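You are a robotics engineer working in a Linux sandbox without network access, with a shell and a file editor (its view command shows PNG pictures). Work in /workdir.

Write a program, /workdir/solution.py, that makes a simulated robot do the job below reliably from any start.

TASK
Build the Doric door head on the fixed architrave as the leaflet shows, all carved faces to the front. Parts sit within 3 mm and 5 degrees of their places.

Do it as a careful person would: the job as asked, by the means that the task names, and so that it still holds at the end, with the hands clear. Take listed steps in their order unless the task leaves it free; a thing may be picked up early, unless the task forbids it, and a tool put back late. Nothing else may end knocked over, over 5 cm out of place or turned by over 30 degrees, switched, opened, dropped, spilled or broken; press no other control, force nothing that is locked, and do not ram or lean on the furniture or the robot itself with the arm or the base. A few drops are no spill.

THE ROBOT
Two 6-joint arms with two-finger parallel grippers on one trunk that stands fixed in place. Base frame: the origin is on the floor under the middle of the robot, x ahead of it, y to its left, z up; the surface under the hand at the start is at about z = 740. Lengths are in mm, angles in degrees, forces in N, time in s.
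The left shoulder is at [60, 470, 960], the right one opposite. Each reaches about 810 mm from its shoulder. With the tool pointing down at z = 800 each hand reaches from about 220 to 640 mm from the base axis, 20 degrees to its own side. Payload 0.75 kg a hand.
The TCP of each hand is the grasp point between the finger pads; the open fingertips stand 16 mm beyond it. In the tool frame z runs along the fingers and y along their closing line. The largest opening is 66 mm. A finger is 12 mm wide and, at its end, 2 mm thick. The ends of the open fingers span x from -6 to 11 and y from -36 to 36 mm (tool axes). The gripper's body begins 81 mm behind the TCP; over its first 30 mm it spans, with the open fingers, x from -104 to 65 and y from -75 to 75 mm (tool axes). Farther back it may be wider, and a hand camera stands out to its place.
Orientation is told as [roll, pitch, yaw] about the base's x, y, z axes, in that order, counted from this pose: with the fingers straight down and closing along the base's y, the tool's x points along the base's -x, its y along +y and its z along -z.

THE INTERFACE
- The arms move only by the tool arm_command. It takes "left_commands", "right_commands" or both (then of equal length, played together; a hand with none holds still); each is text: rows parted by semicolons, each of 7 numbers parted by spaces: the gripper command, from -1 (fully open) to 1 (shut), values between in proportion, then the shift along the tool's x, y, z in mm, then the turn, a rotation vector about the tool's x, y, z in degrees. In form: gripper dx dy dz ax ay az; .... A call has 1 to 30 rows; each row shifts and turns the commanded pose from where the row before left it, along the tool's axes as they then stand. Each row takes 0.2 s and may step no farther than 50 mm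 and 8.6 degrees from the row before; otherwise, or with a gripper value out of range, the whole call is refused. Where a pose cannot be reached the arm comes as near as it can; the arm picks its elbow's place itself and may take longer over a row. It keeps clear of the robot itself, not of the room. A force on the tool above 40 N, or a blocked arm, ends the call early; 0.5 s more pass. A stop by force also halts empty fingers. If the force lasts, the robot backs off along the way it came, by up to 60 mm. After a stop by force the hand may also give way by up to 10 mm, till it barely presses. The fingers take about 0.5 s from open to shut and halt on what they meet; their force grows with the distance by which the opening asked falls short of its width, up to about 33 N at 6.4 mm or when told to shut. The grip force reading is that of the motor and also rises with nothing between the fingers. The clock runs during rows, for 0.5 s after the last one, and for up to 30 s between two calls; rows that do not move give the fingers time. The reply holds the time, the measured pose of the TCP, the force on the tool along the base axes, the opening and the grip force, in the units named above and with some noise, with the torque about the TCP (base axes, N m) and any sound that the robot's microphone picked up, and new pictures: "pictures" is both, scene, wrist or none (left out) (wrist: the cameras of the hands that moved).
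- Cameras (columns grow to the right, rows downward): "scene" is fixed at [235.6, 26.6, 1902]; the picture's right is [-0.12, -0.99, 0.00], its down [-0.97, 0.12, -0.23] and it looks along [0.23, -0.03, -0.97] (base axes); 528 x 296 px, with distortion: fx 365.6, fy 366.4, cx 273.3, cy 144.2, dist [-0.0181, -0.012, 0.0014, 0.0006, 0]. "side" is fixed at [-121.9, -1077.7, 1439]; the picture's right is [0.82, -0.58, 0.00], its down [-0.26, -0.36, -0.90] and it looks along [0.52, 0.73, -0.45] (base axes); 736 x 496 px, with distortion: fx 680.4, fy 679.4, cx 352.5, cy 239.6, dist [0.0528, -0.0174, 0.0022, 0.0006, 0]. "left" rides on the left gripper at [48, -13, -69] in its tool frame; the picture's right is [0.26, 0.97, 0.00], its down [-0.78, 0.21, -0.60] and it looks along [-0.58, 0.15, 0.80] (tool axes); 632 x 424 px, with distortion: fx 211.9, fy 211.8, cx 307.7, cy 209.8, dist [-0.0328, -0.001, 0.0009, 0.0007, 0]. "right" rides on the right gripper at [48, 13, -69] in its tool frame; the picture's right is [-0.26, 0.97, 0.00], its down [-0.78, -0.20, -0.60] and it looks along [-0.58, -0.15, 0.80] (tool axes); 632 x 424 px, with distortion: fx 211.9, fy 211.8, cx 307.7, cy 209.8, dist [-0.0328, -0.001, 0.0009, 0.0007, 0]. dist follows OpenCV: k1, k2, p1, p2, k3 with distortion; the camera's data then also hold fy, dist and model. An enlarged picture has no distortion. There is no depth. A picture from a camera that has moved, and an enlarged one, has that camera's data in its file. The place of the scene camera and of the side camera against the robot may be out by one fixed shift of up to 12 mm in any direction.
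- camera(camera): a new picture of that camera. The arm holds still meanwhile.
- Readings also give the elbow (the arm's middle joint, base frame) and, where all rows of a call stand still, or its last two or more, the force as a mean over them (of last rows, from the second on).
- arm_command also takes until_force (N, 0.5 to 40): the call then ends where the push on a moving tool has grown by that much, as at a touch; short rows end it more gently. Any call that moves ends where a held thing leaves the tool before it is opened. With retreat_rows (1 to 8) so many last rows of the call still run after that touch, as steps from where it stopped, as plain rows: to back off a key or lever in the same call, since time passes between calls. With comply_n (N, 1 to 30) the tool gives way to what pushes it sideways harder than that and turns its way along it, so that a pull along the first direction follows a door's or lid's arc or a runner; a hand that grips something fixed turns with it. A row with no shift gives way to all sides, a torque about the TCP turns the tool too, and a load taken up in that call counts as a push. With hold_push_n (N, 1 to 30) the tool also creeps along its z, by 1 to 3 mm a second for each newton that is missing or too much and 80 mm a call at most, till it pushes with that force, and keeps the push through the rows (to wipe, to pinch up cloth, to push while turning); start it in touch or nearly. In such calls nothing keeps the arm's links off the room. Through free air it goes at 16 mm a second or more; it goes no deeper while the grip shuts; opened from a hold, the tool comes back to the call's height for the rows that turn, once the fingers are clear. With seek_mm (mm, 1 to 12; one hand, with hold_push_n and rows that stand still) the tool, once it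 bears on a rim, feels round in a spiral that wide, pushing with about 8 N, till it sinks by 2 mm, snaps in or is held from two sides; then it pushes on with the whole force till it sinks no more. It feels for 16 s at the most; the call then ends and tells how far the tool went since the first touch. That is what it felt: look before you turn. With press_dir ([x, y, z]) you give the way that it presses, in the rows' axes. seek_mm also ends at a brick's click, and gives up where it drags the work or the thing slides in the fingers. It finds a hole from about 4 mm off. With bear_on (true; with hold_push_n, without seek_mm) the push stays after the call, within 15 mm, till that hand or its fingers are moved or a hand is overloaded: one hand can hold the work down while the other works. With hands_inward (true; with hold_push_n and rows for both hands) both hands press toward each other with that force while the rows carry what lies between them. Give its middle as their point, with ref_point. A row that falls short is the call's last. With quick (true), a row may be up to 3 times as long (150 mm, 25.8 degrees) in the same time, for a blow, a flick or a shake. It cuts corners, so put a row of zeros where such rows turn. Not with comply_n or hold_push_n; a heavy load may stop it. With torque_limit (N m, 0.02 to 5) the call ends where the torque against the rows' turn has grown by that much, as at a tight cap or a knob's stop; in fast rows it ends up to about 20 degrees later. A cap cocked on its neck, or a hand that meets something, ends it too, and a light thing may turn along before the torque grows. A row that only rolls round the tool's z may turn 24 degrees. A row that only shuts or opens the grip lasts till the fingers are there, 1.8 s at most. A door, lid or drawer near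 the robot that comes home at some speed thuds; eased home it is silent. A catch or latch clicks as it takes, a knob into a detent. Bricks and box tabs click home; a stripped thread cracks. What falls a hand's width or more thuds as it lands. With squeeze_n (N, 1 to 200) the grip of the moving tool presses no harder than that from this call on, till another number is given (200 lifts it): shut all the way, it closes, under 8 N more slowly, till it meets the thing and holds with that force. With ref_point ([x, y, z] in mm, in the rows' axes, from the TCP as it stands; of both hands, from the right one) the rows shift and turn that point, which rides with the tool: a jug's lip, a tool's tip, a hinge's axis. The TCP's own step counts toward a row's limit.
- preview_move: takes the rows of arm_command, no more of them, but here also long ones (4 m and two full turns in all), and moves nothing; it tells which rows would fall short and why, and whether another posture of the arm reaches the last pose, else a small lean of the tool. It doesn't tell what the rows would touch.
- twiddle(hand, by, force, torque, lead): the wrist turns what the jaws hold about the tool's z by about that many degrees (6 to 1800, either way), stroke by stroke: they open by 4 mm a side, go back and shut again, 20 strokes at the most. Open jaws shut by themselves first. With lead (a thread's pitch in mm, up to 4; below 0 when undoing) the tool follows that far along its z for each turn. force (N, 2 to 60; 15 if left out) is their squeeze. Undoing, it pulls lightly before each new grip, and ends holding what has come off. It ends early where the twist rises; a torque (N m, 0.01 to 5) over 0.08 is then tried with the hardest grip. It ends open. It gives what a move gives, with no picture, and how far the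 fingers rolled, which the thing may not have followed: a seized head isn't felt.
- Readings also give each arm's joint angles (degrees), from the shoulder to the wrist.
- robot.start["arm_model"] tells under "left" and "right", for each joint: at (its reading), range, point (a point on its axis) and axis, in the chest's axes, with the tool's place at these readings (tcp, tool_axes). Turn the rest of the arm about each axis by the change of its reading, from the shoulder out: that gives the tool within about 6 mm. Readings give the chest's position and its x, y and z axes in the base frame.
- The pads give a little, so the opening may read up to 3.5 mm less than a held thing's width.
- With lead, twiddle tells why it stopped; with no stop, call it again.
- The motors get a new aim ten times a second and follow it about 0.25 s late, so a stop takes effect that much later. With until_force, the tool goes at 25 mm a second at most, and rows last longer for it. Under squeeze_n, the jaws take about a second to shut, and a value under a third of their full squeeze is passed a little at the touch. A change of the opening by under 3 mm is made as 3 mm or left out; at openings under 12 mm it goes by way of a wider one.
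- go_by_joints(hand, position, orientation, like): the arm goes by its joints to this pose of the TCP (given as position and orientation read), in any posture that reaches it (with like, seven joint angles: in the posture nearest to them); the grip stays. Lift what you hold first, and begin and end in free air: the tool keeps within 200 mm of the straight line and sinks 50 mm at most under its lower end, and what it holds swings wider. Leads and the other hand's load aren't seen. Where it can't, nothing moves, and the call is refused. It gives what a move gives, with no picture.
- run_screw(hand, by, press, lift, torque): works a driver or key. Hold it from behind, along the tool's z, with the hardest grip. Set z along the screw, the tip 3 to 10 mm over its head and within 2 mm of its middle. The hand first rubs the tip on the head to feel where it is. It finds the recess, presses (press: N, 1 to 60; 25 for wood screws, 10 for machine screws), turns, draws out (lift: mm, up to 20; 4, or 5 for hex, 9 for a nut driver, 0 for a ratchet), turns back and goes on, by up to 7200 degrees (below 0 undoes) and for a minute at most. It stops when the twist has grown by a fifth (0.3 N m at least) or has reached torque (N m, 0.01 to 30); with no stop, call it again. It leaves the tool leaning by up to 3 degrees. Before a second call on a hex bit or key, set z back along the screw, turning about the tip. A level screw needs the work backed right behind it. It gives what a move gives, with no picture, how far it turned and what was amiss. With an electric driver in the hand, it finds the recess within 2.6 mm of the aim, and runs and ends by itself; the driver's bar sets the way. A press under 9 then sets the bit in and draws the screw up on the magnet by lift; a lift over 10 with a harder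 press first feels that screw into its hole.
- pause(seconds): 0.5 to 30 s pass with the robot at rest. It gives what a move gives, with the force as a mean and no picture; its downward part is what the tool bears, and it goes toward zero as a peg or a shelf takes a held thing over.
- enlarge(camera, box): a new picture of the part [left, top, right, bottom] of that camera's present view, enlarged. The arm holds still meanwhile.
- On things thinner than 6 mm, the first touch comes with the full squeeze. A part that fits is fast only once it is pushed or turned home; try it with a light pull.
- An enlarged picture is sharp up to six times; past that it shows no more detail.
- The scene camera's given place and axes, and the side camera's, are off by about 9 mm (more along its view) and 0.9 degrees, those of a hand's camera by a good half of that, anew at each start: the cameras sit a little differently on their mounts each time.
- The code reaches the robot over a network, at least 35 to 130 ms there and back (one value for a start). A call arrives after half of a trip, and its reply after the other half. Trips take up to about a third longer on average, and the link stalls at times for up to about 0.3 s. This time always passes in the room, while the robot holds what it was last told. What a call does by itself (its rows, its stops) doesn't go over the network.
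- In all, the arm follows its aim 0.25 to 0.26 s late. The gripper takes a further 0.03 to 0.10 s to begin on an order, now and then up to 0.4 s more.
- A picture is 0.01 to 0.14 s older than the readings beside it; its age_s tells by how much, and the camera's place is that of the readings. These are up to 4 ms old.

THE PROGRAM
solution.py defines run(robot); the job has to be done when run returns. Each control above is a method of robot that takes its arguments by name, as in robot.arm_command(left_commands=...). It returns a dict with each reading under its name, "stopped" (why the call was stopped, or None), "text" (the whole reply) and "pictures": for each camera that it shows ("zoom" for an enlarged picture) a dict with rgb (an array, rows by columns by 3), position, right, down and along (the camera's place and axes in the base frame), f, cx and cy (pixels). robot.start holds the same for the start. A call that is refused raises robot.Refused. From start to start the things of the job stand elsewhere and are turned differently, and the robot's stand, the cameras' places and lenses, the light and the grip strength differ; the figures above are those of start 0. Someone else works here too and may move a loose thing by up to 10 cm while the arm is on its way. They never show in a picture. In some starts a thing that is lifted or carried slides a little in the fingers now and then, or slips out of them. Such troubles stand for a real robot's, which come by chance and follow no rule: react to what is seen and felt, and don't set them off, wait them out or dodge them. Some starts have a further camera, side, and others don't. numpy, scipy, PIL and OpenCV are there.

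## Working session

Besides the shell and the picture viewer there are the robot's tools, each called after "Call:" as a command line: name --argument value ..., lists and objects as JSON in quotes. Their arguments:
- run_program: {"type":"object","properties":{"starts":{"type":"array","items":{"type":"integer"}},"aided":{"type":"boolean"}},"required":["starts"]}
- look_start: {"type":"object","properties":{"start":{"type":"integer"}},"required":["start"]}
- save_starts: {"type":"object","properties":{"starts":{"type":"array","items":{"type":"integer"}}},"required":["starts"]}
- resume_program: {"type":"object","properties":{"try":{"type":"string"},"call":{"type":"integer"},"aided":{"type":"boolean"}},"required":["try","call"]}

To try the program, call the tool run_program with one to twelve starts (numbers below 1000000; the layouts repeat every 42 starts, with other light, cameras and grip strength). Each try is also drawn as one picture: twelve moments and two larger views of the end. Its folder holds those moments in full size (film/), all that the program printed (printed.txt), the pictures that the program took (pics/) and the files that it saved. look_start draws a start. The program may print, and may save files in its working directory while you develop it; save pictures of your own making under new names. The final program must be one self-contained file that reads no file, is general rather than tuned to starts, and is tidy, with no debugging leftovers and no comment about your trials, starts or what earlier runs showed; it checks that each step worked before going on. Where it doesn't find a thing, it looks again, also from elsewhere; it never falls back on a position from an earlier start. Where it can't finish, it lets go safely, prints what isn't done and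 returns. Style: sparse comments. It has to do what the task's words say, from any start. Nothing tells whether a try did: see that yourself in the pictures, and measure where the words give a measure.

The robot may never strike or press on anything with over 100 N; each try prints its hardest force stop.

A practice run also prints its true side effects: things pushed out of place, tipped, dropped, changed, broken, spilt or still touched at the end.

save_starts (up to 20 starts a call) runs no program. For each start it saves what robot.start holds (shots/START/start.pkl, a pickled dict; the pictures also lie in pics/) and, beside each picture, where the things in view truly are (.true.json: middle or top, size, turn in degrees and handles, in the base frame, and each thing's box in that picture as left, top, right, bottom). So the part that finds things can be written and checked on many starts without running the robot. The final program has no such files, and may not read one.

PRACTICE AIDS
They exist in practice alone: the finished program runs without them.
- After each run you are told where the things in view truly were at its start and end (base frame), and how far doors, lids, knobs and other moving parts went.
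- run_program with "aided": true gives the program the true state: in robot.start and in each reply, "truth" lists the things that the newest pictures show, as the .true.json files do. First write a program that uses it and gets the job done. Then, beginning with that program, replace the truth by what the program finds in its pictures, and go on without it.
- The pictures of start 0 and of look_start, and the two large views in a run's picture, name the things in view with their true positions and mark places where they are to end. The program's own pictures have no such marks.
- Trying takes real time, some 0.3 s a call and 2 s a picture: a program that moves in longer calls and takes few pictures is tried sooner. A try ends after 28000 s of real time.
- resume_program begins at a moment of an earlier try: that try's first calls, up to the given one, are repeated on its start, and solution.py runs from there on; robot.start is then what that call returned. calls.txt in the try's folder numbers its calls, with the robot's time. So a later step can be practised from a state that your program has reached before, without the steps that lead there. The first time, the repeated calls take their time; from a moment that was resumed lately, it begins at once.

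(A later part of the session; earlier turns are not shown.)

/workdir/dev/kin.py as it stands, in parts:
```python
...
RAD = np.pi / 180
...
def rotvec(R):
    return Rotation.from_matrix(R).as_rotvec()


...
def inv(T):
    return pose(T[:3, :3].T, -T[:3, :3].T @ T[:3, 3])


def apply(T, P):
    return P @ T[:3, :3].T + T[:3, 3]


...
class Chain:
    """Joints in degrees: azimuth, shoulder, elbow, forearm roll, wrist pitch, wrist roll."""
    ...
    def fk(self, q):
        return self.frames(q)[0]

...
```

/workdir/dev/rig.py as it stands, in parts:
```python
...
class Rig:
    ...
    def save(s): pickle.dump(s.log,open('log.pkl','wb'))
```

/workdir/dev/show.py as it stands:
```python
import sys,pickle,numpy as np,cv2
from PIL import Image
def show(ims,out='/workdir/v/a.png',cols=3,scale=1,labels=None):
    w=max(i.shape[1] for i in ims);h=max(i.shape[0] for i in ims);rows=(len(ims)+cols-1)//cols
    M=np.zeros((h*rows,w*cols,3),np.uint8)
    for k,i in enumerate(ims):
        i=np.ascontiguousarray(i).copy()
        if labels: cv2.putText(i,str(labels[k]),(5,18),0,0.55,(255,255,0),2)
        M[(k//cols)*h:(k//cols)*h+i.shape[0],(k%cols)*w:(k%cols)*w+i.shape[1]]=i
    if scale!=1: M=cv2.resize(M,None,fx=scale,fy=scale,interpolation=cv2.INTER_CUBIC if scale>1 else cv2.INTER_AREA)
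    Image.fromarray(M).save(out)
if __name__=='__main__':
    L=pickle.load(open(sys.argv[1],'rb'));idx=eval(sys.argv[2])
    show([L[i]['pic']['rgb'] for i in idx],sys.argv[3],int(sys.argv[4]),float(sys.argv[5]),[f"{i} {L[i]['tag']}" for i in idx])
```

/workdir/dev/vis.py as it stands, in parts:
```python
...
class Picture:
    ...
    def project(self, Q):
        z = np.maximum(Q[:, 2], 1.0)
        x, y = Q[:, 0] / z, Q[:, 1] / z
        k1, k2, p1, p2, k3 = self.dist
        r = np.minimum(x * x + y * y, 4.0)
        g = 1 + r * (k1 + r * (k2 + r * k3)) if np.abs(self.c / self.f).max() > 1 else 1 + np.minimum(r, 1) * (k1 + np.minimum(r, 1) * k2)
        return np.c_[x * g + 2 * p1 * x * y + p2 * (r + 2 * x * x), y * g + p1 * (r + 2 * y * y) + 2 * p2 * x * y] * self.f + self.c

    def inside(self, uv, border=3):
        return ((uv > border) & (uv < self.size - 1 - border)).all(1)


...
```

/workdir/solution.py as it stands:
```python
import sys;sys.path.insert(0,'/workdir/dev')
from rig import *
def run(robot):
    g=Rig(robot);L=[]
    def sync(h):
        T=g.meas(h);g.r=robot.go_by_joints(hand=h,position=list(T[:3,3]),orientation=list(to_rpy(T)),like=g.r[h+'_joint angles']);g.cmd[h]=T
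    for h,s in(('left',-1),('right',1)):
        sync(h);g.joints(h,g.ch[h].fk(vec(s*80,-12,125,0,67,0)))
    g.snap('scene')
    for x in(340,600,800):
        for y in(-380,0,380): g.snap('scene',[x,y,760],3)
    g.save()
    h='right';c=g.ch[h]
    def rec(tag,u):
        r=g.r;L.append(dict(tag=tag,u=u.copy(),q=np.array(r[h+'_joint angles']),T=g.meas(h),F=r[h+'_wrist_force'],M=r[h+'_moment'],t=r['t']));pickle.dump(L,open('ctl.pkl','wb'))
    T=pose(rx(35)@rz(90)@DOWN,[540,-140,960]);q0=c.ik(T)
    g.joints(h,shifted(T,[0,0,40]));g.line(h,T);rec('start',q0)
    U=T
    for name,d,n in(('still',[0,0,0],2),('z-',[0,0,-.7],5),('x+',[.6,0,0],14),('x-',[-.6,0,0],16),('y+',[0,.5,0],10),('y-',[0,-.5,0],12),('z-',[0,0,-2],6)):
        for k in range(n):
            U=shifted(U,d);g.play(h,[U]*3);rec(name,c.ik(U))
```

Call:
run_program --starts '[6]'

```text
start 6: the program ran to its end; ended at 98 s after 81 calls; force stops 0; side effects: none; picture: runs/009_start6/film.png
truly, at the start (base frame, mm): grooved triglyph middle [460.0, -316.0, 779.0], turned -93.0 degrees; grooved triglyph middle [339.0, -333.0, 779.0], turned -96.0 degrees; grooved triglyph middle [550.0, -315.0, 779.0], turned -77.0 degrees; grooved triglyph middle [569.0, -457.0, 779.0], turned -78.0 degrees; rosette panel middle [611.0, -297.0, 773.0], turned -95.0 degrees; rosette panel middle [637.0, -438.0, 773.0], turned -98.0 degrees; rosette panel middle [707.0, -412.0, 773.0], turned -104.0 degrees; slotted dentil band middle [719.0, 236.0, 762.0], turned 0.0 degrees; dovetailed dentil middle [402.0, 138.0, 751.0], turned -89.0 degrees; dovetailed dentil middle [508.0, 55.0, 751.0], turned -103.0 degrees; dovetailed dentil middle [450.0, 126.0, 751.0], turned -74.0 degrees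; dovetailed dentil middle [406.0, -59.0, 751.0], turned -81.0 degrees; dovetailed dentil middle [496.0, -30.0, 751.0], turned -115.0 degrees; dovetailed dentil middle [439.0, -118.0, 751.0], turned -71.0 degrees; dovetailed dentil middle [379.0, -138.0, 751.0], turned -108.0 degrees; dovetailed dentil middle [496.0, -153.0, 751.0], turned -112.0 degrees
truly, at the end (base frame, mm): grooved triglyph middle [460.0, -316.0, 779.0], turned -93.0 degrees; grooved triglyph middle [339.0, -333.0, 779.0], turned -96.0 degrees; grooved triglyph middle [550.0, -315.0, 779.0], turned -77.0 degrees; grooved triglyph middle [569.0, -457.0, 779.0], turned -78.0 degrees; rosette panel middle [611.0, -297.0, 773.0], turned -95.0 degrees; rosette panel middle [637.0, -438.0, 773.0], turned -98.0 degrees; rosette panel middle [707.0, -412.0, 773.0], turned -104.0 degrees; slotted dentil band middle [719.0, 236.0, 762.0], turned 0.0 degrees; dovetailed dentil middle [402.0, 138.0, 751.0], turned -89.0 degrees; dovetailed dentil middle [508.0, 55.0, 751.0], turned -103.0 degrees; dovetailed dentil middle [450.0, 126.0, 751.0], turned -74.0 degrees; dovetailed dentil middle [406.0, -59.0, 751.0], turned -81.0 degrees; dovetailed dentil middle [496.0, -30.0, 751.0], turned -115.0 degrees; dovetailed dentil middle [439.0, -118.0, 751.0], turned -71.0 degrees; dovetailed dentil middle [379.0, -138.0, 751.0], turned -108.0 degrees; dovetailed dentil middle [496.0, -153.0, 751.0], turned -112.0 degrees
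```

```bash
cd /workdir; cat > /tmp/a.py <<'EOF'
import sys;sys.path.insert(0,'/workdir/dev')
from rig import *
import glob
L=pickle.load(open(sorted(glob.glob('runs/*/ctl.pkl'))[-1],'rb'));c=Chain([60,-470,960]);q0=L[0]['u'];U0=c.fk(q0)
f=lambda v:' '.join('%5.1f'%x for x in v)
for l in L:
    q=np.delete(l['q'],2);U=c.fk(l['u']);T=l['T']
    print('%-5s'%(l['tag']),f(U[:3,3]-U0[:3,3]),'|',f(T[:3,3]-U0[:3,3]),'|',f(rotvec(T[:3,:3]@U0[:3,:3].T)/RAD),'|',f(l['u']-q))
EOF
python3 /tmp/a.py
```

```text
start   0.0   0.0   0.0 |  -0.5  -2.7  -4.6 |  -0.7   0.4   0.1 |   0.1  -0.3  -0.1   0.5  -0.2  -0.0
still   0.0   0.0   0.0 |  -0.6  -2.5  -5.4 |  -0.7   0.5   0.0 |   0.1  -0.3  -0.2   0.5  -0.1  -0.0
still   0.0   0.0   0.0 |  -0.7  -2.5  -5.7 |  -0.7   0.5   0.0 |   0.1  -0.4  -0.2   0.5  -0.1  -0.0
z-     -0.0   0.0  -0.7 |  -0.7  -2.3  -7.2 |  -0.7   0.5   0.0 |   0.1  -0.4  -0.3   0.4  -0.0   0.1
z-     -0.0   0.0  -1.4 |  -1.1  -2.4  -8.0 |  -0.7   0.7   0.1 |   0.1  -0.5  -0.3   0.5  -0.1  -0.1
z-     -0.0   0.0  -2.1 |  -1.1  -2.3  -8.2 |  -0.7   0.7   0.1 |   0.1  -0.4  -0.2   0.5  -0.2  -0.2
z-     -0.0   0.0  -2.8 |  -0.9  -2.1  -9.1 |  -0.7   0.7   0.1 |   0.1  -0.5  -0.1   0.5  -0.2  -0.1
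z-     -0.0   0.0  -3.5 |  -0.7  -2.0  -9.5 |  -0.7   0.6  -0.0 |   0.1  -0.5  -0.0   0.5  -0.3  -0.1
x+      0.6  -0.0  -3.5 |  -0.8  -2.2  -9.9 |  -0.7   0.7   0.1 |   0.0  -0.4  -0.3   0.5  -0.2  -0.1
x+      1.2   0.0  -3.5 |  -0.5  -2.2 -12.1 |  -0.8   0.8  -0.0 |   0.0  -0.5  -0.5   0.5  -0.1  -0.0
x+      1.8  -0.0  -3.5 |  -0.1  -1.7 -12.9 |  -0.8   0.9   0.1 |  -0.0  -0.6  -0.5   0.5  -0.1  -0.1
x+      2.4   0.0  -3.5 |   0.1  -1.7 -12.8 |  -0.8   0.9   0.1 |  -0.0  -0.6  -0.6   0.5  -0.0  -0.0
x+      3.0  -0.0  -3.5 |   0.2  -1.6 -12.7 |  -0.8   0.8   0.1 |  -0.1  -0.4  -0.8   0.5   0.1   0.0
x+      3.6  -0.0  -3.5 |   1.3  -1.1 -13.0 |  -0.8   0.8   0.2 |  -0.1  -0.6  -0.6   0.4   0.1   0.0
x+      4.2   0.0  -3.5 |   1.8  -0.7 -12.4 |  -0.7   0.7   0.2 |  -0.1  -0.6  -0.5   0.3  -0.0   0.1
x+      4.8   0.0  -3.5 |   2.6  -0.5 -12.8 |  -0.7   0.7   0.2 |  -0.1  -0.6  -0.4   0.3   0.0   0.1
x+      5.4   0.0  -3.5 |   2.7  -0.5 -12.7 |  -0.7   0.7   0.2 |  -0.2  -0.5  -0.6   0.3   0.1   0.2
x+      6.0   0.0  -3.5 |   3.4   0.1 -13.0 |  -0.7   0.7   0.3 |  -0.2  -0.6  -0.5   0.3   0.0   0.2
x+      6.6   0.0  -3.5 |   3.6   0.1 -12.9 |  -0.7   0.7   0.3 |  -0.2  -0.5  -0.7   0.4   0.1   0.2
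x+      7.2  -0.0  -3.5 |   5.0  -0.3 -12.9 |  -0.7   0.8   0.3 |  -0.1  -0.7  -0.5   0.3   0.0   0.2
x+      7.8   0.0  -3.5 |   5.1  -0.3 -12.9 |  -0.7   0.8   0.3 |  -0.2  -0.5  -0.7   0.3   0.1   0.2
x+      8.4   0.0  -3.5 |   5.7   0.0 -12.0 |  -0.6   0.8   0.3 |  -0.2  -0.6  -0.5   0.3  -0.1   0.2
x-      7.8   0.0  -3.5 |   5.8   0.0 -12.0 |  -0.6   0.8   0.3 |  -0.2  -0.7  -0.2   0.3  -0.2   0.1
x-      7.2  -0.0  -3.5 |   5.8  -0.1 -12.2 |  -0.6   0.8   0.3 |  -0.1  -0.9   0.0   0.3  -0.3   0.1
x-      6.6   0.0  -3.5 |   5.8  -0.2 -12.4 |  -0.6   0.8   0.3 |  -0.1  -1.0   0.3   0.4  -0.4   0.0
x-      6.0   0.0  -3.5 |   5.3  -0.6 -13.6 |  -0.7   1.0   0.3 |  -0.1  -1.1   0.3   0.4  -0.4   0.0
x-      5.4   0.0  -3.5 |   4.8  -1.0 -15.9 |  -0.8   1.1   0.1 |   0.0  -1.3   0.2   0.4  -0.2  -0.0
x-      4.8   0.0  -3.5 |   4.3  -0.9 -16.6 |  -0.9   1.2   0.2 |   0.1  -1.4   0.2   0.4  -0.3  -0.1
x-      4.2   0.0  -3.5 |   4.0  -1.4 -18.5 |  -0.9   1.3   0.0 |   0.1  -1.6   0.1   0.4  -0.2  -0.0
x-      3.6  -0.0  -3.5 |   3.5  -1.7 -19.5 |  -1.0   1.4  -0.0 |   0.1  -1.6   0.1   0.4  -0.2  -0.1
x-      3.0  -0.0  -3.5 |   3.3  -1.9 -20.2 |  -1.0   1.5   0.0 |   0.0  -1.7   0.3   0.5  -0.3  -0.1
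x-      2.4   0.0  -3.5 |   2.7  -2.0 -20.8 |  -1.1   1.6  -0.0 |   0.1  -1.9   0.3   0.5  -0.3  -0.1
x-      1.8  -0.0  -3.5 |   2.2  -2.5 -22.2 |  -1.1   1.7  -0.1 |   0.1  -1.9   0.2   0.5  -0.3  -0.1
x-      1.2   0.0  -3.5 |   1.5  -2.5 -22.9 |  -1.2   1.7  -0.1 |   0.1  -2.0   0.3   0.4  -0.3  -0.1
x-      0.6  -0.0  -3.5 |   1.0  -2.8 -24.0 |  -1.3   1.9  -0.1 |   0.1  -2.2   0.2   0.4  -0.3  -0.2
x-     -0.0   0.0  -3.5 |   0.2  -3.2 -25.2 |  -1.3   2.0  -0.1 |   0.2  -2.2   0.2   0.4  -0.3  -0.2
x-     -0.6   0.0  -3.5 |  -0.6  -3.6 -26.3 |  -1.4   2.1  -0.1 |   0.2  -2.2  -0.0   0.5  -0.3  -0.0
x-     -1.2  -0.0  -3.5 |  -1.5  -3.0 -26.1 |  -1.4   2.1  -0.1 |   0.1  -2.2  -0.1   0.5  -0.2  -0.1
y+     -1.2   0.5  -3.5 |  -1.5  -2.9 -25.7 |  -1.4   2.0  -0.0 |   0.2  -2.1  -0.2   0.5  -0.2   0.0
y+     -1.2   1.0  -3.5 |  -1.6  -2.6 -25.2 |  -1.3   2.0  -0.0 |   0.2  -2.0  -0.1   0.4  -0.2   0.1
y+     -1.2   1.5  -3.5 |  -2.2  -1.6 -24.7 |  -1.3   1.9  -0.0 |   0.2  -1.9  -0.2   0.4  -0.2   0.1
y+     -1.2   2.0  -3.5 |  -2.2  -1.5 -24.3 |  -1.3   1.9   0.1 |   0.2  -1.9  -0.3   0.4  -0.2   0.2
y+     -1.2   2.5  -3.5 |  -2.2  -1.4 -24.1 |  -1.3   1.8   0.0 |   0.3  -1.8  -0.4   0.4  -0.2   0.3
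y+     -1.2   3.0  -3.5 |  -2.8  -0.2 -23.7 |  -1.2   1.9   0.1 |   0.1  -1.7  -0.5   0.4  -0.2   0.1
y+     -1.2   3.5  -3.5 |  -2.8   0.1 -23.3 |  -1.2   1.8   0.0 |   0.2  -1.6  -0.5   0.4  -0.2   0.2
y+     -1.2   4.0  -3.5 |  -2.9   0.4 -23.0 |  -1.2   1.8   0.1 |   0.2  -1.6  -0.6   0.3  -0.2   0.3
y+     -1.2   4.5  -3.5 |  -3.0   1.1 -22.2 |  -1.1   1.7   0.1 |   0.2  -1.5  -0.6   0.3  -0.2   0.2
y+     -1.2   5.0  -3.5 |  -2.8   1.2 -21.8 |  -1.1   1.7   0.1 |   0.2  -1.5  -0.6   0.3  -0.2   0.3
y-     -1.2   4.5  -3.5 |  -2.5   1.4 -21.5 |  -1.1   1.7   0.1 |   0.2  -1.5  -0.5   0.3  -0.2   0.2
y-     -1.2   4.0  -3.5 |  -2.5   1.4 -21.2 |  -1.1   1.7   0.1 |   0.1  -1.6  -0.4   0.3  -0.2   0.2
y-     -1.2   3.5  -3.5 |  -2.5   1.4 -21.0 |  -1.1   1.6   0.1 |   0.1  -1.5  -0.3   0.4  -0.2   0.1
y-     -1.2   3.0  -3.5 |  -2.5   1.5 -20.8 |  -1.1   1.6   0.1 |   0.0  -1.6  -0.1   0.4  -0.2   0.0
y-     -1.2   2.5  -3.5 |  -2.6   1.4 -20.7 |  -1.1   1.5   0.1 |  -0.0  -1.6  -0.1   0.4  -0.1  -0.0
y-     -1.2   2.0  -3.5 |  -2.6   1.4 -20.7 |  -1.1   1.5   0.1 |  -0.1  -1.7  -0.0   0.4  -0.1  -0.1
y-     -1.2   1.5  -3.5 |  -2.7   1.3 -20.6 |  -1.1   1.5   0.1 |  -0.1  -1.7   0.1   0.4  -0.1  -0.2
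y-     -1.2   1.0  -3.5 |  -2.7   1.3 -20.6 |  -1.0   1.5   0.2 |  -0.2  -1.7   0.1   0.4  -0.1  -0.1
y-     -1.2   0.5  -3.5 |  -2.8   1.2 -20.6 |  -1.0   1.5   0.2 |  -0.2  -1.7   0.1   0.5  -0.1  -0.2
y-     -1.2  -0.0  -3.5 |  -2.9   1.1 -20.5 |  -1.0   1.5   0.2 |  -0.3  -1.8   0.2   0.5  -0.1  -0.3
y-     -1.2  -0.5  -3.5 |  -2.2   0.4 -20.3 |  -1.0   1.4   0.2 |  -0.2  -1.8   0.2   0.5  -0.1  -0.1
y-     -1.2  -1.0  -3.5 |  -3.0  -1.2 -22.1 |  -1.2   1.6   0.2 |  -0.2  -1.8   0.0   0.5  -0.1  -0.1
z-     -1.2  -1.0  -5.5 |  -2.9  -1.3 -22.5 |  -1.2   1.6   0.2 |  -0.2  -1.7   0.1   0.5  -0.3  -0.2
z-     -1.2  -1.0  -7.5 |  -2.6  -1.2 -22.4 |  -1.1   1.5   0.2 |  -0.2  -1.6   0.3   0.5  -0.4  -0.3
z-     -1.2  -1.0  -9.5 |  -2.7  -1.2 -23.9 |  -1.0   1.3   0.2 |  -0.2  -1.5   0.2   0.5  -0.3  -0.2
z-     -1.2  -1.0 -11.5 |  -2.8  -1.4 -25.6 |  -1.0   1.2   0.2 |  -0.2  -1.4   0.1   0.5  -0.2  -0.1
z-     -1.2  -1.0 -13.5 |  -3.0  -1.7 -26.5 |  -1.0   1.2   0.2 |  -0.2  -1.3   0.1   0.5  -0.3  -0.2
z-     -1.2  -1.0 -15.5 |  -2.7  -1.5 -26.4 |  -0.9   1.1   0.2 |  -0.2  -1.2   0.3   0.5  -0.4  -0.3
```

```bash
cd /workdir; python3 dev/show.py runs/009_start6/log.pkl "range(10)" v/a.png 3 1
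```

```text
(no output)
```

View /workdir/v/a.png

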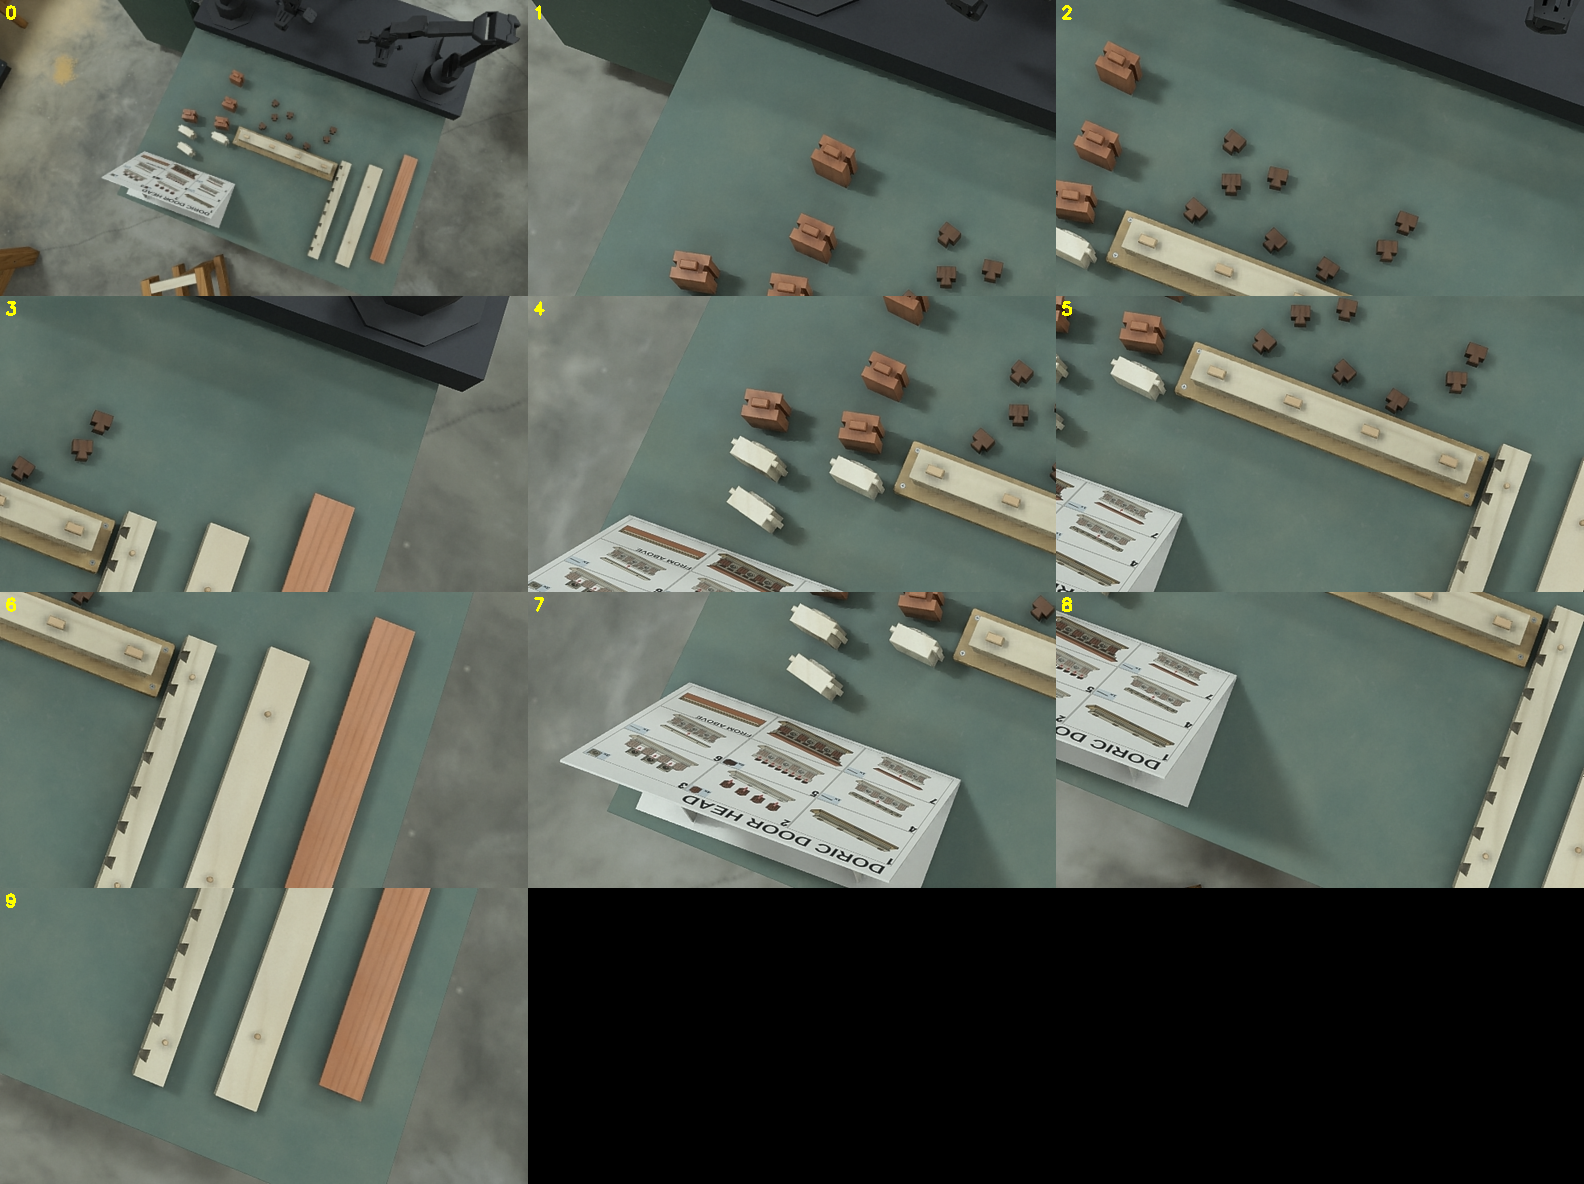

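```bash
mkdir -p /workdir/src; cd /workdir; cp dev/kin.py src/geometry.py
cat > /tmp/m.py <<'EOF'
import sys;sys.path.insert(0,'/workdir/dev')
from ba import *
def mosaic(pics,C=None):
    G=Picture(pics[0]).given;C=G if C is None else C
    eye=C[:3,3];V=np.array([[0,-1,0],[-1,0,0],[0,0,-1.]]).T
    K=np.array([[eye[2]-740,0,750-eye[1]],[0,eye[2]-740,1100-eye[0]],[0,0,1]]);out=np.zeros((1150,1500,3),np.uint8)
    for p in pics:
        k=np.array([[p['f'],0,p['cx']],[0,p.get('fy',p['f']),p['cy']],[0,0,1]])
        cv2.warpPerspective(p['rgb'],K@V.T@C[:3,:3]@np.linalg.inv(k),(1500,1150),out,cv2.INTER_CUBIC,cv2.BORDER_TRANSPARENT)
    return out
L=pickle.load(open('/workdir/runs/009_start6/log.pkl','rb'))
print({k:v for k,v in L[1]['pic'].items() if k!='rgb'});print({k:v for k,v in L[0]['pic'].items() if k!='rgb'})
a=mosaic([l['pic'] for l in L])
for x in range(0,1101,100): cv2.putText(a,str(x),(0,1100-x),0,.5,(255,255,0),1);a[1100-x,::6]=255
for y in range(-700,701,100): cv2.putText(a,str(y),(750-y,12),0,.5,(255,255,0),1);a[::6,750-y]=255
Image.fromarray(a).save('/workdir/v/a.png')
EOF
python3 /tmp/m.py
```

```text
{'position': array([ 839.1,   58.9, 2268.7]), 'right': array([-0.38,  0.93,  0.  ]), 'down': array([ 0.91,  0.37, -0.2 ]), 'along': array([-0.19, -0.08, -0.98]), 'f': 1085.5, 'cx': 414.7, 'cy': 356.1, 'age_s': 0.094}
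{'position': array([ 839.1,   58.9, 2268.7]), 'right': array([-0.38,  0.93,  0.  ]), 'down': array([ 0.91,  0.37, -0.2 ]), 'along': array([-0.19, -0.08, -0.98]), 'f': 365.3, 'cx': 273.3, 'cy': 144.2, 'fy': 366.1, 'dist': array([-0.02, -0.01,  0.  ,  0.  ,  0.  ]), 'model': 'radial', 'age_s': 0.114}
```

View /workdir/v/a.png

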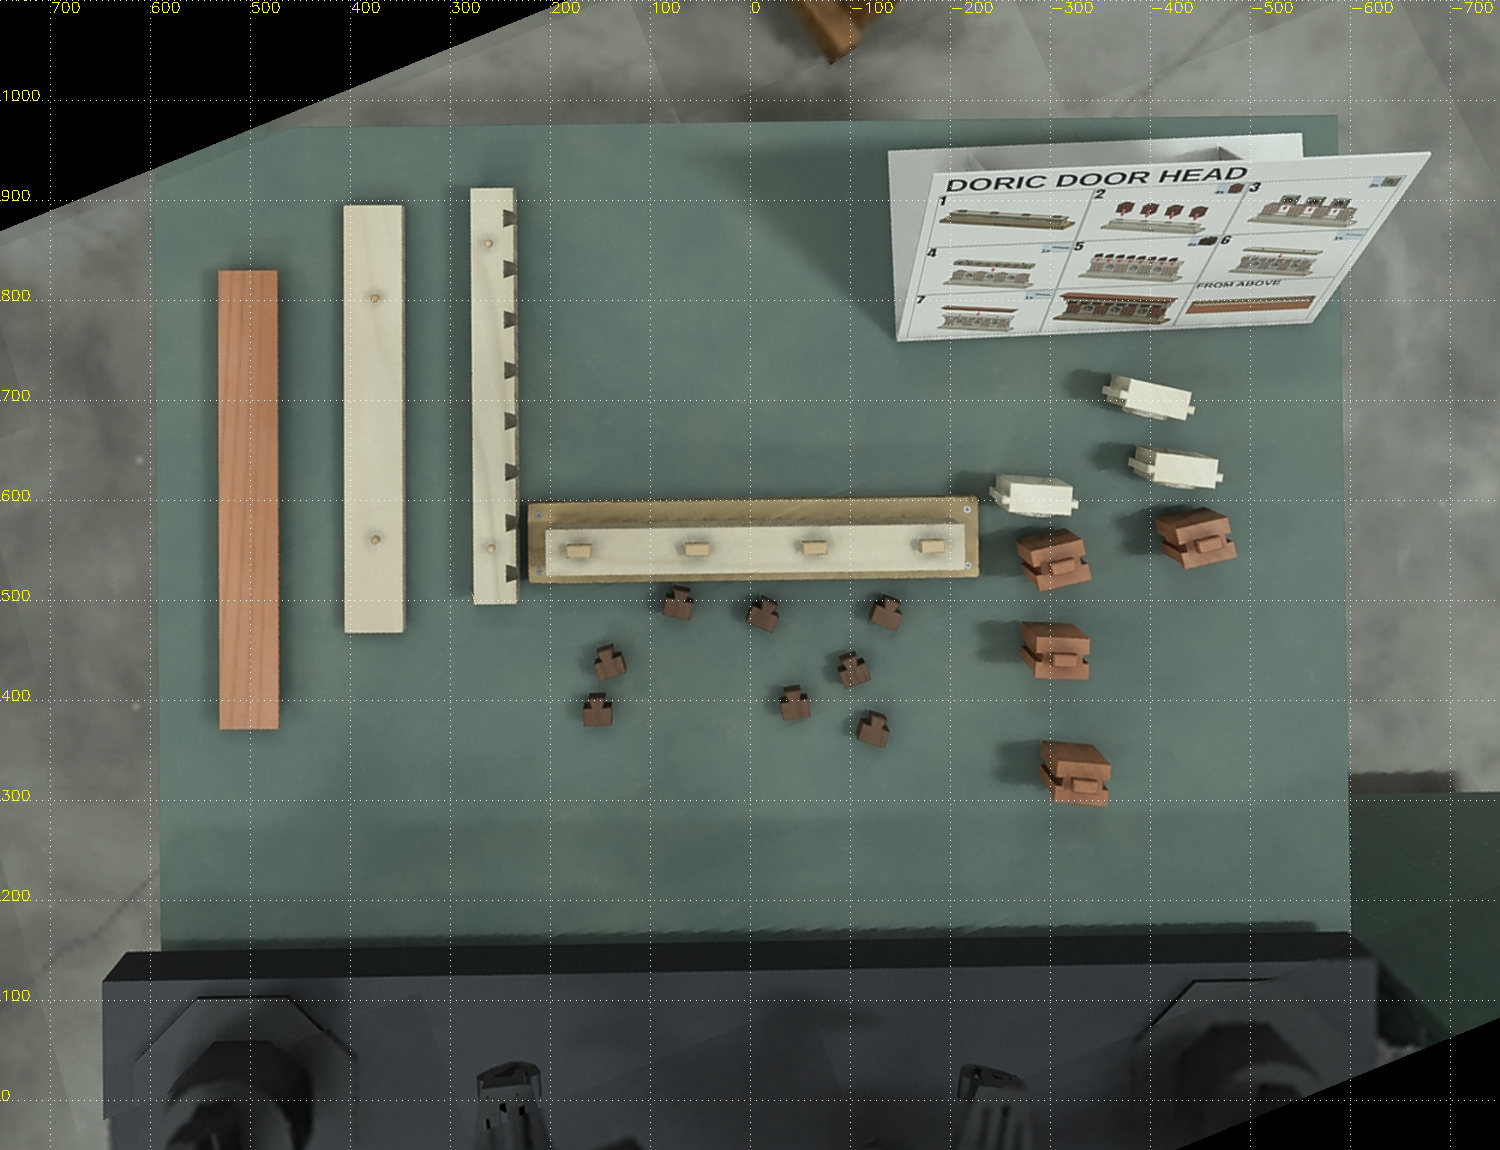

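```bash
cd /workdir; cat > /tmp/c.py <<'EOF'
import sys;sys.path.insert(0,'/workdir/dev')
from ba import *
import matplotlib;matplotlib.use('Agg')
EOF
cat > /tmp/c.py <<'EOF'
import sys;sys.path.insert(0,'/workdir/dev')
from ba import *
ims=[];lab=[]
for i in range(20):
    p=pickle.load(open(f'/workdir/shots/{i}/start.pkl','rb'))['pictures']['scene'];P=Picture(p)
    g=np.stack(np.meshgrid(np.arange(300,900,20),np.arange(-500,500,20),[740]),-1).reshape(-1,3).astype(float)
    uv=P.project(apply(inv(P.given),g));uv=uv[P.inside(uv)].astype(int)
    t=np.log(p['rgb'].astype('f4')+6);F=np.dstack([t[...,0]-t[...,1],t[...,2]-t[...,1],t[...,1]])
    v=F[uv[:,1],uv[:,0]];v=v[v[:,0]<np.percentile(v[:,0],45)];m=np.median(v,0);F-=m
    th=json.load(open(f'/workdir/shots/{i}/pics/000_scene.true.json'))['things'];s=''
    for k in('triglyph','panel','band','dentil'):
        q=[]
        for x in th:
            if x['name'].endswith(k):
                l,t_,r,b=[int(z) for z in x['box']];q.append(F[(t_+b)//2,(l+r)//2])
        s+=' %s %s'%(k[:3],np.median(q,0) if q else None)
    print(i,m,s)
    if i%2==0 or i==19:
        H=np.zeros((200,300,3),np.uint8);a=np.clip((F[...,0]+.2)*300,0,299).astype(int);b=np.clip((F[...,1]+.6)*200,0,199).astype(int)
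        ims.append(np.dstack([np.clip(F[...,0]*400,0,255),np.clip(-F[...,1]*600,0,255),np.clip(F[...,2]*250,0,255)]).astype(np.uint8));lab.append(i)
show(ims[:9],'/workdir/v/a.png',3,1,lab)
EOF
python3 /tmp/c.py
```

```text
Traceback (most recent call last):
  File "/tmp/c.py", line 15, in <module>
    l,t_,r,b=[int(z) for z in x['box']];q.append(F[(t_+b)//2,(l+r)//2])
                              ~^^^^^^^
KeyError: 'box'
```

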